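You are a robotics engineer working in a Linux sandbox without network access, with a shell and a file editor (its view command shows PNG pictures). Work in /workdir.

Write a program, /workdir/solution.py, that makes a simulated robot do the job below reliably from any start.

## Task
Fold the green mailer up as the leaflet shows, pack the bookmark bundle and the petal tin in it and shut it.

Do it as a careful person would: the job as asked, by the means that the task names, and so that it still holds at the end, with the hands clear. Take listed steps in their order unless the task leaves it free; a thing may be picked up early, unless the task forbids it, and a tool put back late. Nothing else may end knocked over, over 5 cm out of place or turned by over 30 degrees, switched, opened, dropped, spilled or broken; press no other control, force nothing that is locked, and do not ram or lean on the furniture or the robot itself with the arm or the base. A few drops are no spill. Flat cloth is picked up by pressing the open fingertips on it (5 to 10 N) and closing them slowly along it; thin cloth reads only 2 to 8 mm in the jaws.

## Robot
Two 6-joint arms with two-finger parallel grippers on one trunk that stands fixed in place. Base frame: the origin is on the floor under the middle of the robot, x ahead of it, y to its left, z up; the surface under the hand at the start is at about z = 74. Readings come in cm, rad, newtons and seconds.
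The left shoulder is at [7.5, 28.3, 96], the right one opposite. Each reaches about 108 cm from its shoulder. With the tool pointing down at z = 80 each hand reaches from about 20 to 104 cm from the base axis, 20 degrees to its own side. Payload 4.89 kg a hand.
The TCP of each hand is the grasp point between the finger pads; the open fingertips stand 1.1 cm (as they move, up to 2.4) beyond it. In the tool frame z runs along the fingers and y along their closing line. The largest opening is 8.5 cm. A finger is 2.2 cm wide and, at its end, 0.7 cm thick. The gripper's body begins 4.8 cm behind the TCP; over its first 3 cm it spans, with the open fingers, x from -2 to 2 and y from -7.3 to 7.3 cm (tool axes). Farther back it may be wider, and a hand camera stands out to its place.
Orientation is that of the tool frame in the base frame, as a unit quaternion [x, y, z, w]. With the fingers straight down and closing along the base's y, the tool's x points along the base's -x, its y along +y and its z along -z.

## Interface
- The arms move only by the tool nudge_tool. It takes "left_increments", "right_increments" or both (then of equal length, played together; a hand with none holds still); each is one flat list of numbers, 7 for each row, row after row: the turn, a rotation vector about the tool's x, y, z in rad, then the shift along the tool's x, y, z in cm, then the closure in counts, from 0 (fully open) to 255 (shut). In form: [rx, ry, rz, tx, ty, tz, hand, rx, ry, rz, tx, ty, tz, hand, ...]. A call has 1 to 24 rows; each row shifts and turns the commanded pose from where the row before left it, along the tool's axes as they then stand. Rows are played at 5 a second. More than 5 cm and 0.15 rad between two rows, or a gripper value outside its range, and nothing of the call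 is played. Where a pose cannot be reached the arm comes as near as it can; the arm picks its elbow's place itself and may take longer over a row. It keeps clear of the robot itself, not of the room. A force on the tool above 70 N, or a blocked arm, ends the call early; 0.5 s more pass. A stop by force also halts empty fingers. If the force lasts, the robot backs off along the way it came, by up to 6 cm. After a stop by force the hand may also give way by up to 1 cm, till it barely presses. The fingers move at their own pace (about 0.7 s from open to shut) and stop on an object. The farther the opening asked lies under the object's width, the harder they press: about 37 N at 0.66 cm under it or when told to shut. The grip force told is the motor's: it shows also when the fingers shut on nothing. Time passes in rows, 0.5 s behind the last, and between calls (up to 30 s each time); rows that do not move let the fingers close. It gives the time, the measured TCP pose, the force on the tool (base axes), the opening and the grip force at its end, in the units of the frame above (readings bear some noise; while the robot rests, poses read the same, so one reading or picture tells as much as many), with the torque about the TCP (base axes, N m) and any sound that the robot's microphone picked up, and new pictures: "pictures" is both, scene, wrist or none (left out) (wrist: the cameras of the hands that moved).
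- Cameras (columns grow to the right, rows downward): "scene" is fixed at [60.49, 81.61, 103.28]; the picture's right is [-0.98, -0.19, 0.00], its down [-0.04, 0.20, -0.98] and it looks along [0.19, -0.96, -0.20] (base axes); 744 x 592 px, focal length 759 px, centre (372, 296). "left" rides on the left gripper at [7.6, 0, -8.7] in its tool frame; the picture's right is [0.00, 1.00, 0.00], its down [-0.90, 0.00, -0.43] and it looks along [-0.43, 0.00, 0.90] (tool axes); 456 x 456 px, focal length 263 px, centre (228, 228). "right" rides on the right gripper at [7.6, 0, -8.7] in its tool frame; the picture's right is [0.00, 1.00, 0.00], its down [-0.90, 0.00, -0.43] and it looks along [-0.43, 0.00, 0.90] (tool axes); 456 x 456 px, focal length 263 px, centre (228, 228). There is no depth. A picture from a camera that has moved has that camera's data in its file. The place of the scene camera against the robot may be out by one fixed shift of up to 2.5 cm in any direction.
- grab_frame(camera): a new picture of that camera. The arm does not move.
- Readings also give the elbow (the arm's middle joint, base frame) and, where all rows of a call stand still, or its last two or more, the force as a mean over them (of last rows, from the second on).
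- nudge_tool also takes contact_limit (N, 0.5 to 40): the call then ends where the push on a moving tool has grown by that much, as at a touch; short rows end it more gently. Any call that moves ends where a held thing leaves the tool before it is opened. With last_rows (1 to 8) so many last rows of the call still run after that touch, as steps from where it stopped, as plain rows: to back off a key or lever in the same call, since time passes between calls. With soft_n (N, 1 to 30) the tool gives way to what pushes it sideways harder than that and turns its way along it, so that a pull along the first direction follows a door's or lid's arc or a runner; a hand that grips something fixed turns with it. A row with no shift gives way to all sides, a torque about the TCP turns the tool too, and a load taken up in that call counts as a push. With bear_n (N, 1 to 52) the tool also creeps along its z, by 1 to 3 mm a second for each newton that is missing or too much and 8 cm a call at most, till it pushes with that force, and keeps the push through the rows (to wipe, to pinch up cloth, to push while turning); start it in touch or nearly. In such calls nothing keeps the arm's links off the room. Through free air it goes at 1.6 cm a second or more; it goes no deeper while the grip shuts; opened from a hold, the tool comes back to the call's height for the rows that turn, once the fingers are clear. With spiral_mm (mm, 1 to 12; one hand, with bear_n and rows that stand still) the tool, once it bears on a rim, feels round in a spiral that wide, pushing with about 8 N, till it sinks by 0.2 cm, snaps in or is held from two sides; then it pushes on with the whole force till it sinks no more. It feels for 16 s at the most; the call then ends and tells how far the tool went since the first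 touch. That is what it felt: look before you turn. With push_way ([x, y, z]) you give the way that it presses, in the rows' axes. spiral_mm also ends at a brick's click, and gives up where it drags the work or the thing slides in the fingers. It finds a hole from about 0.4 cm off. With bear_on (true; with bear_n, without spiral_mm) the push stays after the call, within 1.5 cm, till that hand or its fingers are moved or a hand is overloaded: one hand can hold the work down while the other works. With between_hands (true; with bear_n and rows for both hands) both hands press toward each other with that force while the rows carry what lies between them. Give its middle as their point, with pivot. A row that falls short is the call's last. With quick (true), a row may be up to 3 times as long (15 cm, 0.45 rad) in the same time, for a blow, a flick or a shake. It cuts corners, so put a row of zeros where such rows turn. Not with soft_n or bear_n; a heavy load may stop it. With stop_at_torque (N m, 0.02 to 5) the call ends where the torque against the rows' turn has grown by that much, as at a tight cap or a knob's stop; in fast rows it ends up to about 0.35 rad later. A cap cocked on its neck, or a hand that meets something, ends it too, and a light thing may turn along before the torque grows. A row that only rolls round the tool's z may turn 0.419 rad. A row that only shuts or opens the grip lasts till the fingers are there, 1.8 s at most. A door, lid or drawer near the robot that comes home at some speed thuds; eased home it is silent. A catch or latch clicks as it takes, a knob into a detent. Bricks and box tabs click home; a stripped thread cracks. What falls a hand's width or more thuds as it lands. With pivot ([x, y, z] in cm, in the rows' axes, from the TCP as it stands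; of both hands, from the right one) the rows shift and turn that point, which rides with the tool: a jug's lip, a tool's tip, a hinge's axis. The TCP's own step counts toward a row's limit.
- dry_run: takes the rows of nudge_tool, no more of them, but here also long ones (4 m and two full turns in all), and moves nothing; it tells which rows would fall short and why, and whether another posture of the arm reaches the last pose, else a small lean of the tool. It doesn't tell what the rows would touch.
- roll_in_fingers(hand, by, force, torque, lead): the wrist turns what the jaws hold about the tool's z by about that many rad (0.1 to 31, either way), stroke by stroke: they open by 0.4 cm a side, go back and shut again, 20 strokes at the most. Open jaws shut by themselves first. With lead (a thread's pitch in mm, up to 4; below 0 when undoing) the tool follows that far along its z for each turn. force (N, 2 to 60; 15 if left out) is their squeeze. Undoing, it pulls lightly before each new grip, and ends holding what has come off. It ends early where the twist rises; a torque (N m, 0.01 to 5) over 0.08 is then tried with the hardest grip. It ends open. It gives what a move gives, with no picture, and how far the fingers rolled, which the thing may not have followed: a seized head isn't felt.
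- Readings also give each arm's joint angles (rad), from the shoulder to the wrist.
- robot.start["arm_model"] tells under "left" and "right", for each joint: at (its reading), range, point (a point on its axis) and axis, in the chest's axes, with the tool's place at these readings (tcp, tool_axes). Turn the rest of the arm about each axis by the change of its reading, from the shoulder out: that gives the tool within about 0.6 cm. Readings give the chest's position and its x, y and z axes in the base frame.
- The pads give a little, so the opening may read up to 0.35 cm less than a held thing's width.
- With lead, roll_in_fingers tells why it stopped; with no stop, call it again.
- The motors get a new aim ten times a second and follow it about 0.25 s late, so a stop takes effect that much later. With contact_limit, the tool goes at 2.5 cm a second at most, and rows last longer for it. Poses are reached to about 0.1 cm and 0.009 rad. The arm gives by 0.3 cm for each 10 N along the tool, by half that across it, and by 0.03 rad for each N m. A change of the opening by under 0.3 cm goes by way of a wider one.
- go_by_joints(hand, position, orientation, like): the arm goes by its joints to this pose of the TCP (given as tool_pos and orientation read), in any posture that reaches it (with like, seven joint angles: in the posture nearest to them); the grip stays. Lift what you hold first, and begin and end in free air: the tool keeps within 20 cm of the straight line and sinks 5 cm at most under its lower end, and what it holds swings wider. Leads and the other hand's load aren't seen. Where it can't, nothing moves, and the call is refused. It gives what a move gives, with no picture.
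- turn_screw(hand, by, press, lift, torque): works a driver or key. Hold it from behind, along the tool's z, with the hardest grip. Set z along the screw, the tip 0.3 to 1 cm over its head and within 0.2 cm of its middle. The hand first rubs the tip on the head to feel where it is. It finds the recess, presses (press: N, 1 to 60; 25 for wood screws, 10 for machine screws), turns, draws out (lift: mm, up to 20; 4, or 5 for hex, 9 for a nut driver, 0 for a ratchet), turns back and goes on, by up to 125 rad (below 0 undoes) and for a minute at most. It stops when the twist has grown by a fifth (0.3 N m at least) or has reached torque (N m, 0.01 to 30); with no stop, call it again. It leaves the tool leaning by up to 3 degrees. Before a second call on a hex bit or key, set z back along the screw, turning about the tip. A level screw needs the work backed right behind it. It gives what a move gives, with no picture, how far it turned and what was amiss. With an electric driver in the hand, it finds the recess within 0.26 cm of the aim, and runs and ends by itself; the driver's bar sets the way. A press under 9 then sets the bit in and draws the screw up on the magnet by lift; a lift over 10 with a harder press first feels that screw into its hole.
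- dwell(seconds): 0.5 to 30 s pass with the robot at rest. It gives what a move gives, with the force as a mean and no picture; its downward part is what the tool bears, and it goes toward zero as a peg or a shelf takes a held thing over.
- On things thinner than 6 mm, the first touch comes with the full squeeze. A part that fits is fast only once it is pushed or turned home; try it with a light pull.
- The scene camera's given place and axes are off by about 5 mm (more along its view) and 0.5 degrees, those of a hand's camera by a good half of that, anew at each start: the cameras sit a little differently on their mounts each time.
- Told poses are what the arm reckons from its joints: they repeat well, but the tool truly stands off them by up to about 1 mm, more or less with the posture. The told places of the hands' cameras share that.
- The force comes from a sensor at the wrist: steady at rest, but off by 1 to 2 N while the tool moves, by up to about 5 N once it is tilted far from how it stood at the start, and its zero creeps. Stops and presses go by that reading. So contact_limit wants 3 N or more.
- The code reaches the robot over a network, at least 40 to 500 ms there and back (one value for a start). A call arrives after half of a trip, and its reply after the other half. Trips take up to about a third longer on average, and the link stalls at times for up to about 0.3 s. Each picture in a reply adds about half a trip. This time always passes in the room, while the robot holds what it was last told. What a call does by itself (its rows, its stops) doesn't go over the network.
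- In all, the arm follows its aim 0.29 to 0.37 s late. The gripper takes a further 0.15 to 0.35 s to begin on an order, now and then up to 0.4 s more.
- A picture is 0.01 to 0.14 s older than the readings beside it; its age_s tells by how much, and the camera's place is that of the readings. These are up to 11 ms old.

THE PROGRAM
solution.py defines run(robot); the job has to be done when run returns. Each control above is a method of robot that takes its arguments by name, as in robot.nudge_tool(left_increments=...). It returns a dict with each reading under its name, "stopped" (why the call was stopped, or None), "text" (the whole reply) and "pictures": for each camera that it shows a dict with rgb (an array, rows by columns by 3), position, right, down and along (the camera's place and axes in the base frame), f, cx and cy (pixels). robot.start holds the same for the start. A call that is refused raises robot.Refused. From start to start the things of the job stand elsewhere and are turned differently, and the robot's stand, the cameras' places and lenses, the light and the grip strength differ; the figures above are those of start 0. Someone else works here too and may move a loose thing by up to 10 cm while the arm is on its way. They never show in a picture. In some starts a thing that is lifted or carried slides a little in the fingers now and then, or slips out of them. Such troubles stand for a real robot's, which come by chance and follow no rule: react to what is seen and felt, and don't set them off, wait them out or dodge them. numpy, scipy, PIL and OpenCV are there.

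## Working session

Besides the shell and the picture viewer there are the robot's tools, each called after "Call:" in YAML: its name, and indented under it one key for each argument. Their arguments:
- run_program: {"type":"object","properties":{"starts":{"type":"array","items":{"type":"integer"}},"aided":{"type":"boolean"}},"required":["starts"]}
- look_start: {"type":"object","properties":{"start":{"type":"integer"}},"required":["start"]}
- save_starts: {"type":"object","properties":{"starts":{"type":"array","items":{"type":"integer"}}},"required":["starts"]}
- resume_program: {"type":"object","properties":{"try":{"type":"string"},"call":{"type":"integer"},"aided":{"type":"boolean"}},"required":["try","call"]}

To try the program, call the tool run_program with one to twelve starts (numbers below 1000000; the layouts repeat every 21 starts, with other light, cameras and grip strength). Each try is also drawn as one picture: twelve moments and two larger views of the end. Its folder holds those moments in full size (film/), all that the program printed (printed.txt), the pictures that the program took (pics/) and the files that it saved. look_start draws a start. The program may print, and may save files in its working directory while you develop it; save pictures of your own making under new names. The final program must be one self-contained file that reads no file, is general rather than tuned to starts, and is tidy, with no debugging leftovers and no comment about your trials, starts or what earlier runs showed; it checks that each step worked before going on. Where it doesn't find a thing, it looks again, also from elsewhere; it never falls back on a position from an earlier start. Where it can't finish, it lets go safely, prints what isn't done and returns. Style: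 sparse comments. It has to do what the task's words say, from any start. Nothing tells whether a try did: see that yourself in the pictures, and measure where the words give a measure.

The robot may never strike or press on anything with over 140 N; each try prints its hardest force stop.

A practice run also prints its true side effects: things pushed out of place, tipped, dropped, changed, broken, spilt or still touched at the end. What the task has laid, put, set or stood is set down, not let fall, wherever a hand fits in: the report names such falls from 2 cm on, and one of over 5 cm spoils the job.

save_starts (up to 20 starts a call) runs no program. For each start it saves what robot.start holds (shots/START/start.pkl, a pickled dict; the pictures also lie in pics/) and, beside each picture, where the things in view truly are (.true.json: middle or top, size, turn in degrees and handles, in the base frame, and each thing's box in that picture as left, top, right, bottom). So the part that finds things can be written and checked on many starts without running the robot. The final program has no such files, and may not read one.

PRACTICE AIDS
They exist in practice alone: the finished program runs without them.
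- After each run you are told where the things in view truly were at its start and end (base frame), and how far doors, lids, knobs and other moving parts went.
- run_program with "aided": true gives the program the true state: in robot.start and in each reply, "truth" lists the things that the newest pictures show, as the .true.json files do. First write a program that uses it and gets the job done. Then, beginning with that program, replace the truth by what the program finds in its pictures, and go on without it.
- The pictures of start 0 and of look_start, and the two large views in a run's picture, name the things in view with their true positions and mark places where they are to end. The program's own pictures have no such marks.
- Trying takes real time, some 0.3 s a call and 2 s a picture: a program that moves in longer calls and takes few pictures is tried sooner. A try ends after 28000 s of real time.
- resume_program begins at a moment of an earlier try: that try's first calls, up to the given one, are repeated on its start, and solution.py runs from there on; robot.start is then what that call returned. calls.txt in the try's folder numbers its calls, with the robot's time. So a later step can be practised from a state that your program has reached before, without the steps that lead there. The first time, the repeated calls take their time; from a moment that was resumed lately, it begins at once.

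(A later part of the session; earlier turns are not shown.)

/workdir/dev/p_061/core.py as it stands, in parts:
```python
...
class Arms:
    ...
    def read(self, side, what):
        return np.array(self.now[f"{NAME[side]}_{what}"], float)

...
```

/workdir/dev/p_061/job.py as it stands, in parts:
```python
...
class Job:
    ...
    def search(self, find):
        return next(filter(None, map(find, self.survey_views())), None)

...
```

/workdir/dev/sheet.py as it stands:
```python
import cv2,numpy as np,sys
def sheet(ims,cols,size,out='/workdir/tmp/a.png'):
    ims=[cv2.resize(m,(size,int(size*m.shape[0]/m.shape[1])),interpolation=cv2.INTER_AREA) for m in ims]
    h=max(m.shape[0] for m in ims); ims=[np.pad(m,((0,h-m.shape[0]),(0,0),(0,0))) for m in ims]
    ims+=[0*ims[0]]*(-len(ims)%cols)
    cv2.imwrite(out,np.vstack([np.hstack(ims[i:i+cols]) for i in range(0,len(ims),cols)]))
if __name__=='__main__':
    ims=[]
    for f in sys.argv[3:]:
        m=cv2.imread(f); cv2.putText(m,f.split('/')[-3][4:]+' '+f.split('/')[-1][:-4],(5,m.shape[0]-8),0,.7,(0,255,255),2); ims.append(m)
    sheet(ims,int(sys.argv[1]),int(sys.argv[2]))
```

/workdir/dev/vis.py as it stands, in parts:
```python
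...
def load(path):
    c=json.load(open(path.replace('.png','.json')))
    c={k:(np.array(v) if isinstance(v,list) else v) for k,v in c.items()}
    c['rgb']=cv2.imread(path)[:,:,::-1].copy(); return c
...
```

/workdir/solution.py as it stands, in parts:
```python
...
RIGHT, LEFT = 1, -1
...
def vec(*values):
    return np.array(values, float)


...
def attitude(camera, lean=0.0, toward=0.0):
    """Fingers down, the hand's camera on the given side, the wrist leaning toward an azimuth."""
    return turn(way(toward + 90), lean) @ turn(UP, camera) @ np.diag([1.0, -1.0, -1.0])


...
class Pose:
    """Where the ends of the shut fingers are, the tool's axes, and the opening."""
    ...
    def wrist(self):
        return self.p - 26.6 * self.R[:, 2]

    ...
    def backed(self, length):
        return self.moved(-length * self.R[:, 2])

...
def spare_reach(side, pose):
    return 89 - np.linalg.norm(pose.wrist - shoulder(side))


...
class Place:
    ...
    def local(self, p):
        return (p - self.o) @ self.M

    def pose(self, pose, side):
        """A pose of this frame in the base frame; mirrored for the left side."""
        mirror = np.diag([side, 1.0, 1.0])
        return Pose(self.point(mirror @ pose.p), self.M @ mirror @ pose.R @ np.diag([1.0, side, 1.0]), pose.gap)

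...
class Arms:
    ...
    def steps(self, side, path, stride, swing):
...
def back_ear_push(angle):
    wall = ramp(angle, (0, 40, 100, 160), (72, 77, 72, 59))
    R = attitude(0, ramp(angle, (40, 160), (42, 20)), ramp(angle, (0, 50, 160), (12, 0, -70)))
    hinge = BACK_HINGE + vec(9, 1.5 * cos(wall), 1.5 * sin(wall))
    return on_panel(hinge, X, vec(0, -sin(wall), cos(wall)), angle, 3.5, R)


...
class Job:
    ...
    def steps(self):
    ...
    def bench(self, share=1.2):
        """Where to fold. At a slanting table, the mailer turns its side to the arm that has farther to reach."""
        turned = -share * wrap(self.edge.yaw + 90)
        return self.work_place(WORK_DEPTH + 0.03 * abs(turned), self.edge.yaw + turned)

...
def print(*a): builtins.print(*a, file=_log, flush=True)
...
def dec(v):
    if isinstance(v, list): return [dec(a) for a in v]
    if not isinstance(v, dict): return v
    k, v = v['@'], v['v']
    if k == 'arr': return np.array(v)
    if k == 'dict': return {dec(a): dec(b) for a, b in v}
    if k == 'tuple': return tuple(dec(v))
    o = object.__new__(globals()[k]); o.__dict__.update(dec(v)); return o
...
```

```bash
cd /workdir; sed -n '1,13p;30,42p' runs/061_start139/log.txt | cut -c1-170; ls runs/061_start139/pics | grep -E '^(109|110|118|119)' ; python3 dev/sheet.py 2 500 runs/061_start139/pics/{109,110,118,119}*.png
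```

```text
#3 2s NOTE faults {'lid': 72}
#3 2s DONE 0 find the mailer and the  cpu 3
#6 9s spot bundle [73.29 18.68] 1 err [-0.01 -0.22] 0
#15 26s spot bundle [82.44 39.2 ] 1 err [ 0.04 -0.1 ] 0
#15 26s DONE 1 make room for folding cpu 4
#18 29s blank M 76.0 -11.6 0.0 -50 t0 |  | err -0.10 -0.39 -0.6 
#24 44s cage (array([16., -8.]), 0) (array([-10.,  24.]), 0) to [64.99  6.06] -90
#27 47s blank M 66.8 4.8 0.1 -99 t0 |  | err 0.16 -0.16 -0.1 
#42 80s calibrated M 66.8 4.8 0.1 -99 t0 |  | err -0.13 0.12 -0.0 
#42 80s DONE 2 bring the mailer to the  cpu 7
#45 82s blank M 66.8 4.8 0.1 -99 t0 |  | err 0.21 0.11 -0.0 
#50 92s cage (array([16., -8.]), 0) (array([-16.,   8.]), 0) to [64.99  6.06] -90
#53 95s blank M 65.2 5.9 0.1 -91 t0 |  | err 0.00 -0.00 -0.3 
  #200 NOTE heard: click, click
#209 520s look roll_second M 69.5 6.6 0.0 -87 t0 | Lt=94 Li=86 B=88 | err -0.01 0.19 -0.6 Lt-4 Li+4
#209 520s DONE 6 roll the side walls over cpu 68
#212 532s spot bundle [82.6  39.29] 1 err [ 0.2  -0.01] 0
#223 555s look pack M 69.3 6.6 0.0 -87 t0 | Lt=94 Li=86 B=87 | err 0.03 0.12 -0.6 Lt-4 Li+4
#223 555s DONE 7 pack the bookmark bundle cpu 73
#226 566s spot al tin [ 72.45 -45.89] 0 err [0.05 0.11] 0
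#237 589s look pack M 69.3 6.6 0.0 -87 t0 | Lt=94 Li=86 B=87 | err 0.08 0.15 -0.5 Lt-4 Li+4
#237 589s DONE 8 pack the petal tin cpu 77
#259 659s look push_lid_flaps M 69.5 6.4 0.0 -88 t0 | T=40 B=87 | err -0.19 0.17 0.0 T-3 Lw+7
#259 659s DONE 9 fold the lid's wings and cpu 85
#271 698s look push_lid M 69.6 6.4 0.0 -88 t0 | L=73 T=95 B=86 | err -0.22 0.16 0.1 L+24 T-16 Lw+7 B+3
#274 709s DONE 10 shut the lid cpu 90[ WARN:0@0.015] global loadsave.cpp:275 findDecoder imread_('runs/061_start139/pics/109*.png'): can't open/read file: check file path/integrity
Traceback (most recent call last):
  File "/workdir/dev/sheet.py", line 10, in <module>
    m=cv2.imread(f); cv2.putText(m,f.split('/')[-3][4:]+' '+f.split('/')[-1][:-4],(5,m.shape[0]-8),0,.7,(0,255,255),2); ims.append(m)
                                                                                     ^^^^^^^
AttributeError: 'NoneType' object has no attribute 'shape'
```

View /workdir/tmp/a.png

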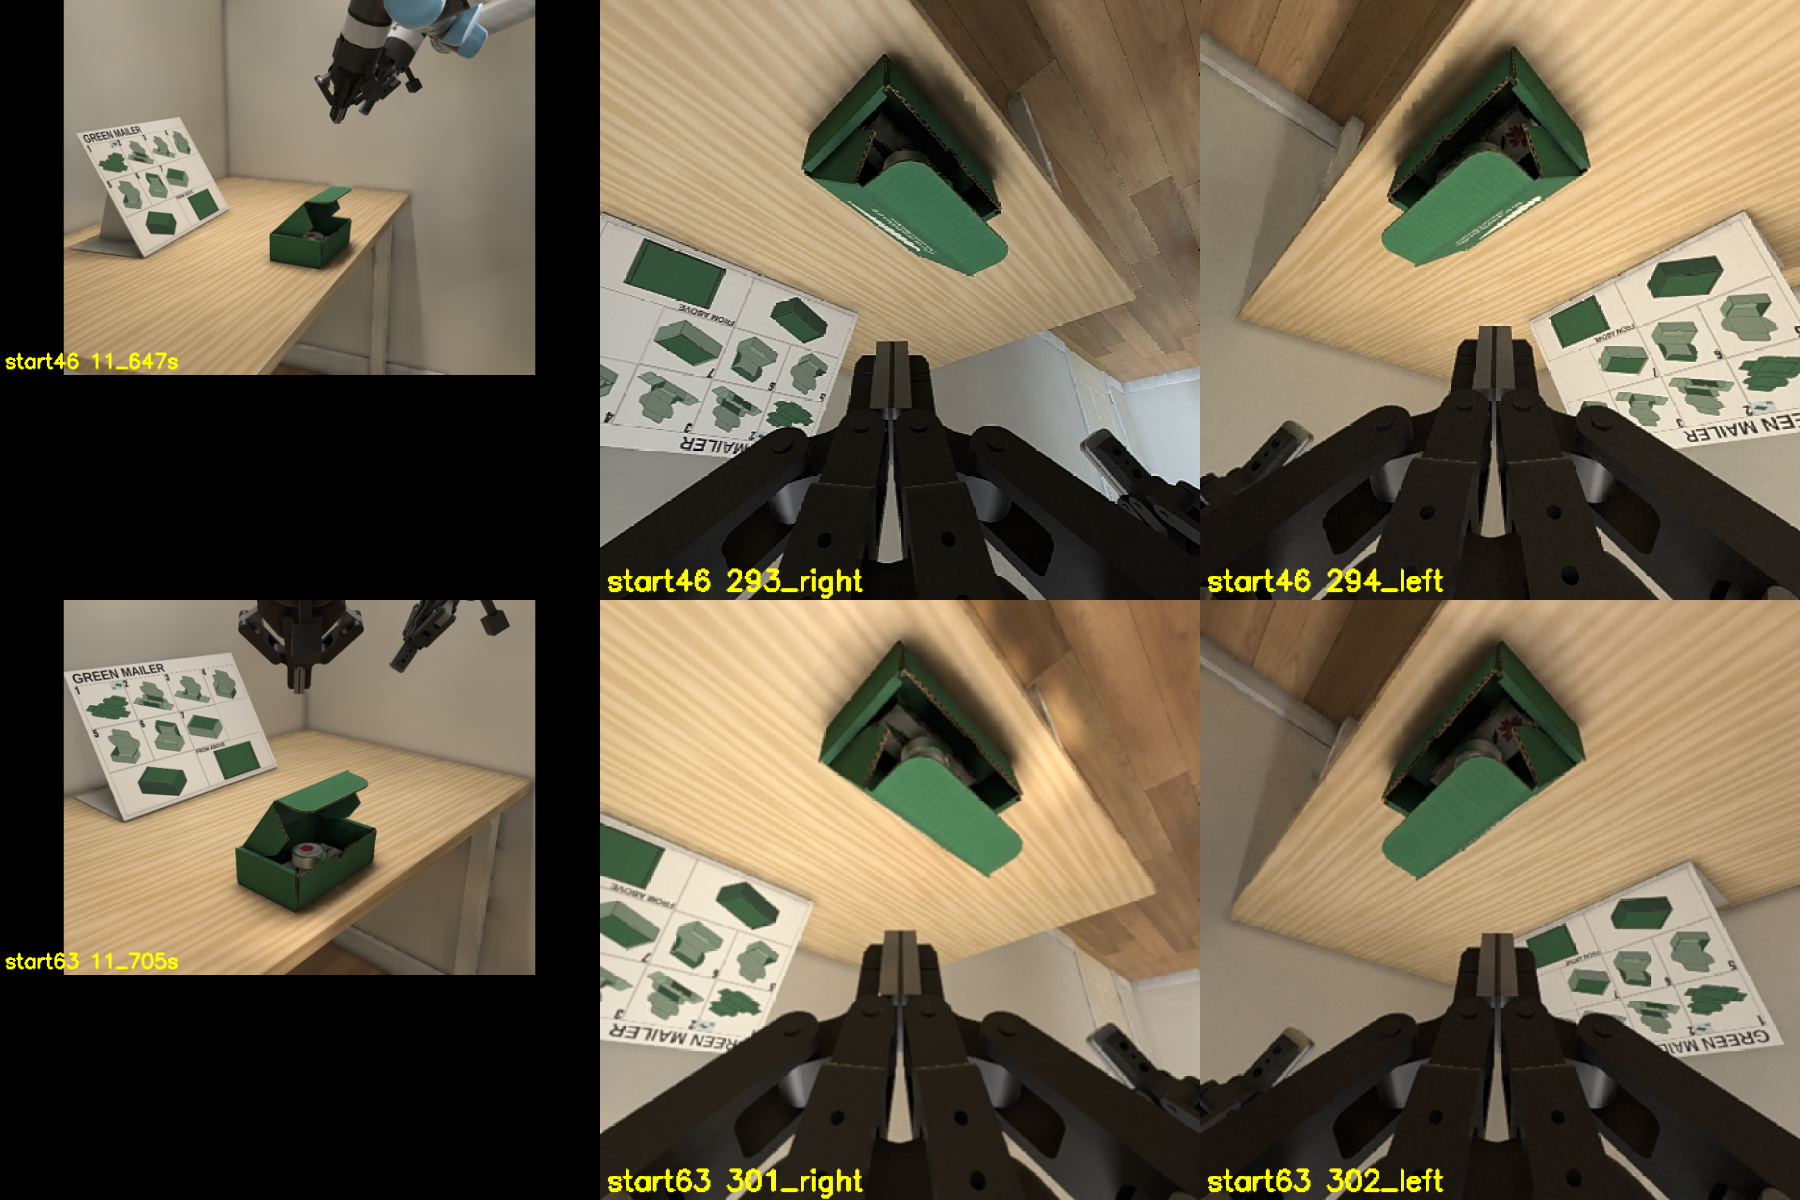

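```bash
cd /workdir; ls runs/061_start139/pics | grep png | tr '\n' ' '; cat runs/061_start139/printed.txt | cut -c1-300; cat > tmp/q.py <<'E'
import sys, json; sys.path.insert(0,'/workdir'); import os; os.chdir('/workdir/tmp')
import solution as S
from solution import *
ck=json.load(open('/workdir/runs/061_start139/ck_5.json')); d=dec(ck['state'])
L=dec(json.load(open('/workdir/runs/061_start139/look_110.json')))
job=object.__new__(Job); job.__dict__.update(d); job.box=L['after']
arms=object.__new__(Arms); side=LEFT
arms.aim={side: job.bench().pose(Pose(vec(40,-23,24),attitude(-90)),side)}
path=[job.box.pose(p,side) for p in (back_ear_push(-35).backed(12), back_ear_push(-35))]
for i,p in enumerate(arms.steps(side,path,18/5,.12)): print(i+1, job.box.local(p.p).round(1), p.p.round(1), p.wrist.round(1), round(spare_reach(side,p),1))
print(job.box.folds['back'], job.near)
E
python3 tmp/q.py
```

```text
000_left.png 000_right.png 000_scene.png 002_right.png 003_left.png 007_left.png 019_left.png 022_right.png 023_left.png 034_right.png 035_left.png 039_right.png 041_right.png 044_right.png 048_left.png 050_left.png 053_left.png 057_right.png 058_left.png 067_right.png 068_left.png 072_right.png 074_right.png 077_right.png 081_left.png 083_left.png 086_left.png 100_right.png 101_left.png 111_right.png 112_left.png 127_right.png 128_left.png 138_right.png 139_left.png 149_right.png 150_left.png 166_right.png 167_left.png 182_right.png 183_left.png 207_right.png 227_right.png 228_left.png 250_right.png 251_left.png 255_left.png 265_right.png 266_left.png 270_right.png 280_right.png 281_left.png 304_right.png 305_left.png 317_right.png 318_left.png 
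```

```bash
cd /workdir; tail -8 tmp/log.txt;  python3 dev/sheet.py 4 450 runs/061_start139/pics/{127,128,138,139}*.png
```

```text
15 [-21.2   7.1  11.1] [75.9 27.8 85.1] [ 79.2  43.5 106.4] 15.1
16 [-19.9   9.1  10.3] [77.9 26.5 84.3] [ 81.4  43.1 104.8] 13.1
17 [-18.7  11.1   9.4] [79.9 25.3 83.4] [ 83.5  42.7 103.2] 11.1
18 [-16.7  10.7   7.2] [79.5 23.4 81.2] [ 83.1  40.8 101. ] 11.7
19 [-14.8  10.2   5. ] [79.1 21.4 79. ] [82.7 38.8 98.7] 12.2
20 [-12.8   9.8   2.7] [78.7 19.4 76.7] [82.3 36.9 96.5] 12.5
21 [-10.8   9.4   0.5] [78.3 17.5 74.5] [81.9 34.9 94.3] 12.7
60.694874104524835 -1
```

View /workdir/tmp/a.png

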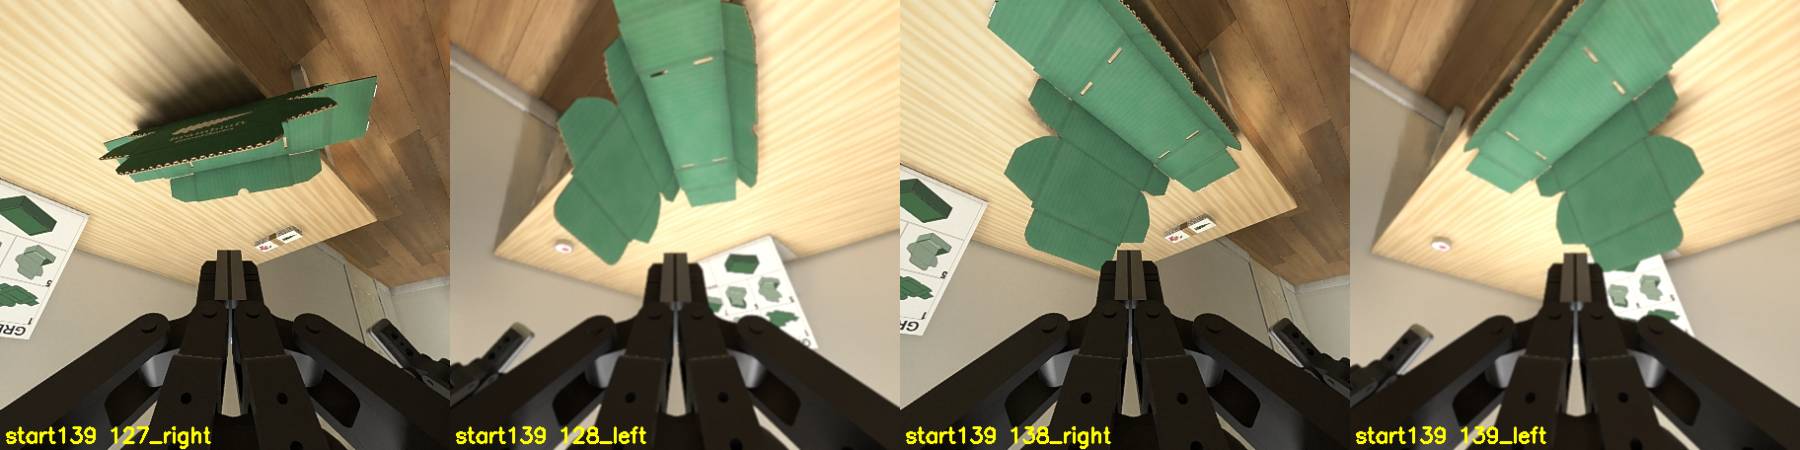

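```bash
cd /workdir/dev; ./mk final; cat mock.py; python3 mock.py 0 99 13 | grep -E 'low'
```

```text
"""offline robot: follows the rows by IK, tells reach, wrist and clearance"""
import numpy as np, pickle, sys, importlib.util
from scipy.spatial.transform import Rotation as Rot
S=pickle.load(open('/workdir/shots/4/start.pkl','rb'))
def fk(h,q):
    m=S['arm_model'][h]; R=np.eye(3); t=np.zeros(3); J=[]
    for i in range(7):
        if i==2: continue
        ax=np.array(m['axis'][i]); ax=ax/np.linalg.norm(ax); pt=np.array(m['point'][i])
        J.append((R@ax,R@pt+t)); Ri=Rot.from_rotvec(ax*(q[len(J)-1]-m['at'][i])).as_matrix()
        t=t+R@(pt-Ri@pt); R=R@Ri
    p=R@np.array(m['tcp'])+t
    Jm=np.array([np.r_[np.cross(a,p-o),a*20] for a,o in J]).T
    return p+[0,0,96],R@np.array(m['tool_axes']).T,Jm,[o+[0,0,96] for a,o in J]
def ik(h,q,p,R):
    rg=np.array([r for i,r in enumerate(S['arm_model'][h]['range']) if i!=2])
    for _ in range(25):
        pp,RR,J,_=fk(h,q); e=np.r_[p-pp,20*Rot.from_matrix(R@RR.T).as_rotvec()]
        if np.linalg.norm(e)<.01: break
        d=np.linalg.solve(J.T@J+.5*np.eye(6),J.T@e); q=np.clip(q+d/max(1,np.abs(d).max()/.3),rg[:,0],rg[:,1])
    return q,np.linalg.norm(e)
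def wrist_low(h,q):
    p,R,J,O=fk(h,q); return min(O[3][2],(p-24.2*R[:,2])[2])-74
def arm_y(h,q):
    p,R,J,O=fk(h,q); m=S['arm_model'][h]; a=J[3:,1]/20; a2=J[3:,4]/20
    def cyl(c,ax,l,r): return c[1]-l*abs(ax[1])-r*np.sqrt(max(0,1-ax[1]**2))
    return min(cyl(O[3],a,5.5,4.2),cyl(O[2],a,6.5,5.8),cyl(O[4],a2,5.5,4.0),cyl(p-24.2*R[:,2],R[:,2],5.5,4.0))
def boxpts(x,y,s,d=.7):
    g=[np.linspace(a,b,max(2,int((b-a)/d)+2)) for a,b in (x,y,s)]
    P=np.stack(np.meshgrid(*g,indexing='ij'),-1); m=np.ones(P.shape[:3],bool); m[1:-1,1:-1,1:-1]=False
    return P[m]
def handpts(gap):
    """points (x,y,s behind the shut tip); second result: which are the fingertips"""
    s0=5.69-np.sqrt(5.715**2-(gap/2-.55)**2); g=gap/2; out=[]
    for sg in (-1,1):
        out+=[boxpts((-1.1,1.1),(g,g+.65),(s0,s0+3.7),.4)*[1,sg,1],boxpts((-1.1,1.1),(g+.65,g+1.25),(s0+.65,s0+3.7),.4)*[1,sg,1]]
        k=6.1+1.2*min(1,gap/6)
        for t in np.linspace(0,1,8):
            y=g+2.6+t*(k-g-2.6); s=s0+4.6+t*4.1
            out.append(boxpts((-1.35-.35*t,1.35+.35*t),(y-1.5,y),(s-.4,s+.4))*[1,sg,1])
        out.append(boxpts((-1.7,1.7),(1,k),(s0+8.7,11.5),1)*[1,sg,1])
    a=np.linspace(0,6.28,24)
    for s in np.arange(9,31,1.): out.append(np.c_[np.cos(a),np.sin(a),0*a]*(3.75 if s>=12 else 2)+[0,0,s])
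    out+=[boxpts((6.2,9.3),(-1.6,1.6),(10.8,14.2),1),boxpts((-5.8,-3.3),(-2,2),(10.3,14.3),1)]
    P=np.vstack(out); return P,P[:,2]<s0+2
def world(tcp,R,gap):
    P,tip=handpts(gap); return tcp+(P*[1,1,-1]+[0,0,2.4])@R.T,tip
from scipy.spatial import cKDTree
import os
DBG=[int(v) for v in os.environ.get("DBG","").split()]
class Mock:
    class Refused(Exception): pass
    def __init__(s,box):
        s.box=box; s.q={h:np.array([v for i,v in enumerate(S['arm_model'][h]['at']) if i!=2]) for h in('left','right')}
        s.P={h:fk(h,s.q[h])[:2] for h in s.q}; s.g={h:8.53 for h in s.q}; s.n=0; s.t=0; s.start=s.reply(); s.start['arm_model']=S['arm_model']; s.job=None; s.hold=0; s.trav={}
    def reply(s):
        r={'stopped':None,'text':'','time_s':s.t,'pictures':{},'truth':[dict(name='green mailer',centre=[s.box[0],s.box[1],74.1],yaw=s.box[2],tilt=0)]}
        for h in s.q: r.update({h+'_tool_pos':s.P[h][0],h+'_orientation':Rot.from_matrix(s.P[h][1]).as_quat(),h+'_wrist_force':np.zeros(3),h+'_finger_gap':s.g[h]})
        return r
    def grab_frame(s,**k): s.n+=1; return s.reply()
    def dwell(s,**k): s.n+=1; return s.reply()
    def nudge_tool(s,**k):
        s.n+=1; rows={h:np.reshape(k[h+'_increments'],(-1,7)) for h in s.q if h+'_increments' in k}; n=len(next(iter(rows.values()))); s.t+=n/5+.7
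        hh=lo=s5=wz=cd=wy=lf=q3=99; err=q6=0
        f=sys._getframe(1); names=[]
        while f:
            if f.f_code.co_filename.endswith('solution.py'): names.append((f.f_code.co_name,f.f_lineno-f.f_code.co_firstlineno))
            f=f.f_back
        trav=any(a=='travel' for a,b in names); watch=[h for h in rows if trav or s.trav.get(h)]
        for h in rows: s.trav[h]=trav
        for i in range(n):
            for h in rows:
                r=rows[h][i]; assert np.linalg.norm(r[:3])<=.15 and np.linalg.norm(r[3:6])<=5,r
                p,R=s.P[h]; s.P[h]=(p+R@r[3:6],R@Rot.from_rotvec(r[:3]).as_matrix()); s.g[h]=max(8.53*(1-r[6]/255),s.hold)
                s.q[h],e=ik(h,s.q[h],*s.P[h]); err=max(err,e); s5=min(s5,abs(np.sin(s.q[h][4]))); q6=max(q6,abs(s.q[h][5])); q3=min(q3,s.q[h][2]); wz=min(wz,wrist_low(h,s.q[h]))
            E=s.job.edge if s.job else None; turned=E and abs(E.yaw+90)>5
            if 'right' in rows and not turned: wy=min(wy,arm_y('right',s.q['right']))
            if 'right' in rows and turned: wy=min(wy,-10-max(E.local(o)[0] for o in fk('right',s.q['right'])[3])+0)
            if s.n in DBG: print(s.n,i,round(arm_y('right',s.q['right']),1),[(h,np.degrees(s.q[h]).round(),s.P[h][0].round(1)) for h in rows])
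            W={h:world(*s.P[h],s.g[h]) for h in s.q}
            hh=min(hh,cKDTree(W['left'][0][::3]).query(W['right'][0][::3],distance_upper_bound=8)[0].min())
            for h in rows if E else ():
                L=E.local(W[h][0]); lf=min(lf,np.maximum.reduce([np.abs(L[:,0])-23,(44+.5*L[:,2]-L[:,1])*.9,L[:,2]-32]).min())
            for h in rows: lo=min(lo,W[h][0][~W[h][1],2].min()-74)
            if s.job and s.job.box:
                for h in watch:
                    for name,(R,t) in s.job.box.frames().items():
                        L=(W[h][0]-t)@R; cd=min(cd,np.hypot(np.maximum(s.m.PANELS[name].outside(L),0),L[:,2]-.15).min())
        bad=[t for t,c in (('WALL %.1f'%wy,wy<float(os.environ.get('WALL',-56.5))),('IK %.1f'%err,err>.1),('elbow %.0f'%np.degrees(q3),q3<.45),('leaflet %.1f'%lf,lf<3),('hands %.1f'%hh,hh<3),('low %.1f'%lo,lo<.8),('card %.1f'%cd,cd<2),('wrist %.1f'%wz,wz<10),('sing %.2f'%s5,s5<.3),('q6 %.0f'%np.degrees(q6),q6>2.95)) if c]
        if bad and not getattr(s,'quiet',0): print('  call',s.n,'<'.join('%s:%d'%x for x in names if x[0] not in('g','play','move','work','do','run','<lambda>','insist')),'+'.join(h[0] for h in rows),*bad)
        return s.reply()
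EDGE={2:65,10:64.5,12:64.5,16:65}
def go(layout,until=99,first=0):
    import json
    sp=importlib.util.spec_from_file_location('sol','/workdir/solution.py'); m=importlib.util.module_from_spec(sp); sp.loader.exec_module(m)
    T={x['name']:x for x in json.load(open(f'/workdir/shots/{layout}/pics/000_scene.true.json'))['things']}
    for k in('left','right'): T.update({x['name']:x for x in json.load(open(f'/workdir/shots/{layout}/pics/000_{k}.true.json'))['things']})
    r=Mock([0,0,0]); r.m=m
    class J(m.Job):
        def views(s,poses): s.travel(poses); r.t+=.5*len(poses); return []
        def survey(s):
            sv=s.survey_views(); next(sv)
            if os.environ.get('SURVEY'): list(sv)
            t=T['green mailer']; s.box=m.Mailer(*t['centre'][:2],t['yaw'])
            s.edge=m.Place(EDGE.get(layout,59.5),0,-90) if layout!=7 else m.Place(42.4,-42.1,-134.8); s.extent=((-50,68) if layout in(3,6,8,10,12,13,15,16,20) else (-60,58)) if layout!=7 else(-70,33)
            if os.environ.get('SHORT'): s.extent=(-50,68)
            for k in ('BD','BY'):
                if k in os.environ: setattr(m,k,float(os.environ[k]))
            if 'BX' in os.environ: m.BETWEEN_ARMS[0]=float(os.environ['BX'])
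            s.share_out_work()
            for th in(s.bundle,s.tin): th.place=m.Place(*T[th.name]['centre'][:2],T[th.name]['yaw'])
        def look_at_blank(s): s.views_of_box(m.NAME,50); r.quiet or print('   blank',s.box.o[:2].round(),round(s.box.yaw))
        def check_grip(s,*a): pass
        def pick(s,thing): r.hold=thing.width; return m.Job.pick(s,thing)
        def carry(s,thing,*a): p=thing.place.o[:2].round(); m.Job.carry(s,thing,*a); r.hold=0; r.quiet or print('   carry',thing.name,p,thing.place.o[:2].round())
        def draw_near(s,*a): r.quiet or print('   draw',a[1:]); m.Job.draw_near(s,*a)
    m.fit=m.measure=lambda b,*a,**k:b
    m.confirmed=lambda *a,**k:True
    m.find_thing=lambda th,v,z=74:th.place if z==74 else j.box
    it=iter([True,False]); m.stands_out=lambda *a:next(it)
    j=J(r); r.job=j
    try:
        for i,(w,f) in enumerate(j.steps()[:until]):
            r.quiet=i<first; f()
    except m.Trouble as t: print('TROUBLE',w,t)
    print('layout',layout,'calls',r.n,'time %.0f'%r.t)
if __name__=='__main__':
    import os; os.chdir('/workdir/tmp')
    for l in sys.argv[3:]: go(int(l),int(sys.argv[2]),int(sys.argv[1]))
  call 32 push_front:6<raise_front:1 r low -2.5 wrist 9.5
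  call 33 push_front:7<raise_front:1 r hands 2.9 low -2.5 wrist 9.5
  call 49 push_back:8<raise_back:1 l+r low -2.6
  call 50 push_back:9<raise_back:1 r low -0.4
  call 53 push_back:11<raise_back:1 l low 0.3
  call 94 square_walls:11<roll_first:2<roll_sides:2 r low 0.7 sing 0.22
  call 95 square_walls:11<roll_first:2<roll_sides:2 r low 0.4 wrist 9.9 sing 0.22
  call 96 square_walls:11<roll_first:2<roll_sides:2 r low 0.2 wrist 9.7 sing 0.22
  call 97 square_walls:11<roll_first:2<roll_sides:2 r low -0.1 wrist 9.4 sing 0.22
```

```bash
cd /workdir/dev; python3 - <<'E'
s=open('mock.py').read()
s=s.replace("hh=lo=s5=wz=cd=wy=lf=q3=99; err=q6=0","hh=lo=s5=wz=cd=wy=lf=q3=99; err=q6=0; tips=[]")
s=s.replace("            if s.job and s.job.box:\n","""            for h in rows if E else ():
                Q=W[h][0][W[h][1]]; Q=Q[E.local(Q)[:,1]>-.3]; z=Q[:,2].min()-74 if len(Q) else 99
                if z<.55 and s.z.get(h,99)-z>.04: tips.append('%s:%.2f(v%.0f)'%(h[0],z,5*min(9,s.z.get(h,99)-z)))
                s.z[h]=z
            if s.job and s.job.box:
""")
s=s.replace("s.trav={}","s.trav={}; s.z={}")
s=s.replace("        if bad and not","        if tips and os.environ.get('TIPS'): bad=['TIP']+tips\n        if bad and not")
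open('mock.py','w').write(s)
E
TIPS=1 python3 mock.py 0 99 13 | grep TIP | cut -c1-220
```

```text
  call 6 pick:14<set_aside:1<make_room:4 l TIP l:0.55(v6)
  call 8 carry:6<set_aside:10<make_room:4 l TIP l:0.43(v2) l:-0.01(v2) l:-0.45(v2)
  call 15 slide_blank:17<bring_blank:6 l+r TIP l:0.53(v2) r:0.53(v2) l:0.19(v2) r:0.19(v2) l:-0.14(v2) r:-0.14(v2)
  call 16 slide_blank:20<bring_blank:6 l+r TIP l:-0.26(v1) r:-0.26(v1)
  call 31 press:2<push_front:5<raise_front:1 l TIP l:0.20(v3) l:-0.30(v3) l:-0.80(v3)
  call 48 press:2<push_back:7<raise_back:1 l TIP l:0.44(v2) l:0.02(v2) l:-0.40(v2) l:-0.82(v2)
  call 58 pull:4<tow:14<square_up:1<push_ears:1<turn_ears:2 l TIP l:0.10(v7)
  call 61 pull:9<tow:14<square_up:1<push_ears:1<turn_ears:2 l TIP l:0.10(v5)
  call 65 grab_front:2<push_ears:2<turn_ears:2 r TIP r:-0.16(v9)
  call 67 push_ears:6<turn_ears:2 l TIP l:-0.30(v11)
  call 79 push_ears:6<turn_ears:2 r TIP r:-0.30(v11)
  call 100 square_walls:16<roll_first:2<roll_sides:2 l TIP l:0.33(v4)
  call 102 square_walls:18<roll_first:2<roll_sides:2 l TIP l:-0.30(v3)
  call 111 lift_flap:5<roll_side:4<latch_side:3<roll_first:3<roll_sides:2 l+r TIP r:0.19(v17)
  call 113 lift_flap:7<roll_side:4<latch_side:3<roll_first:3<roll_sides:2 l TIP l:0.32(v3) l:-0.20(v3)
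  call 119 seat_tabs:7<roll_side:9<latch_side:3<roll_first:3<roll_sides:2 r TIP r:0.54(v1) r:0.26(v1) r:-0.02(v1) r:-0.31(v1)
  call 124 seat_tabs:7<roll_side:9<latch_side:3<roll_first:3<roll_sides:2 r TIP r:0.54(v1) r:0.26(v1) r:-0.02(v1) r:-0.31(v1)
  call 129 seat_tabs:7<roll_side:9<latch_side:3<roll_first:3<roll_sides:2 r TIP r:0.54(v1) r:0.26(v1) r:-0.02(v1) r:-0.31(v1)
  call 142 lift_flap:5<roll_side:4<latch_side:3<roll_second:3<roll_sides:2 l+r TIP l:0.19(v17)
  call 150 seat_tabs:7<roll_side:9<latch_side:3<roll_second:3<roll_sides:2 l TIP l:0.54(v1) l:0.26(v1) l:-0.02(v1) l:-0.31(v1)
  call 155 seat_tabs:7<roll_side:9<latch_side:3<roll_second:3<roll_sides:2 l TIP l:0.54(v1) l:0.26(v1) l:-0.02(v1) l:-0.31(v1)
  call 160 seat_tabs:7<roll_side:9<latch_side:3<roll_second:3<roll_sides:2 l TIP l:0.54(v1) l:0.26(v1) l:-0.02(v1) l:-0.31(v1)
  call 173 pick:14<pack:6 l TIP l:0.55(v6)
  call 176 carry:6<pack:9 l TIP l:0.35(v2) l:-0.13(v2)
  call 184 pick:14<pack:6 r TIP r:0.55(v5)
```

```bash
cd /workdir; for d in runs/048* runs/050* runs/051* runs/060* runs/061*; do python3 - $d <<'E'
import sys,glob,json
d=sys.argv[1]; out=[]
for f in sorted(glob.glob(d+'/look_*.json')):
    j=dict(map(tuple,[(a,json.dumps(b)) for a,b in json.load(open(f))['v']]))
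    if 'square_walls' in j['name']:
        box=dict((a,b) for a,b in json.loads(j['after'])['v']['v'])
        F={a:b for a,b in box['folds']['v'] if isinstance(a,str)}
        out.append('F%.1f B%.1f'%(F['front'],F['back']))
import re
t=[re.search(r'F=\d+ B=\d+|F=\d+',l).group(0) if re.search(r'F=\d+',l) else '' for l in open(d+'/log.txt') if 'square_walls M' in l]
print(d[5:],out,t)
E
done
```

```text
048_start43 ['F87.4 B86.8'] ['F=87 B=87']
048_start49 [] []
048_start55 ['F87.7 B86.4'] ['F=87 B=87']
048_start56 ['F87.1 B85.9'] ['F=87 B=85']
048_start59 ['F87.9 B85.8'] ['F=87 B=87']
048_start62 ['F87.7 B85.7'] ['F=88 B=86']
050_start25 ['F86.9 B88.7'] ['F=87 B=89']
050_start30 ['F87.3 B85.0'] ['F=87 B=85']
050_start32 ['F87.4 B87.1'] ['F=87 B=88']
050_start33 ['F88.4 B85.0'] ['F=88 B=85']
050_start39 ['F88.6 B90.3', 'F88.5 B89.3'] ['F=88 B=91', 'F=88 B=90']
050_start40 ['F87.7 B83.8'] ['F=88 B=84']
050_start42 ['F86.6 B87.4'] ['F=86 B=88']
050_start48 ['F88.4 B86.1'] ['F=89 B=86']
050_start58 ['F87.8 B87.5'] ['F=87 B=88']
050_start66 ['F87.1 B87.6'] ['F=87 B=88']
051_start46 ['F87.4 B88.4'] ['F=87 B=88']
051_start63 ['F88.2 B89.0'] ['F=86 B=91']
051_start70 ['F86.5 B88.2'] ['F=87 B=88']
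051_start76 ['F86.3 B91.2', 'F86.3 B87.4'] ['F=86 B=92', 'F=86 B=88']
051_start91 ['F86.7 B91.0', 'F87.4 B88.5'] ['F=87 B=91', 'F=87 B=88']
060_start105 ['F86.6 B91.4', 'F86.5 B86.6'] ['F=87 B=91', 'F=87 B=86']
060_start107 ['F87.2 B88.9'] ['F=87 B=88']
060_start109 ['F87.1 B88.1'] ['F=87 B=88']
060_start110 ['F88.0 B89.8'] ['F=88 B=90']
060_start112 ['F86.8 B89.2'] ['F=87 B=89']
060_start113 ['F86.9 B87.6'] ['F=86 B=88']
060_start118 ['F87.7 B91.8', 'F87.2 B87.7'] ['F=88 B=92', 'F=87 B=87']
060_start120 ['F88.3 B90.8', 'F88.9 B87.1'] ['F=88 B=91', 'F=89 B=88']
061_start126 ['F87.3 B89.5'] ['F=87 B=89']
061_start130 ['F87.6 B84.1'] ['F=87 B=85']
061_start131 ['F87.4 B86.3'] ['F=87 B=87']
061_start133 ['F87.1 B86.7'] ['F=87 B=86']
061_start134 ['F88.3 B86.8'] ['F=88 B=87']
061_start139 ['F87.8 B87.6'] ['F=88 B=88']
```

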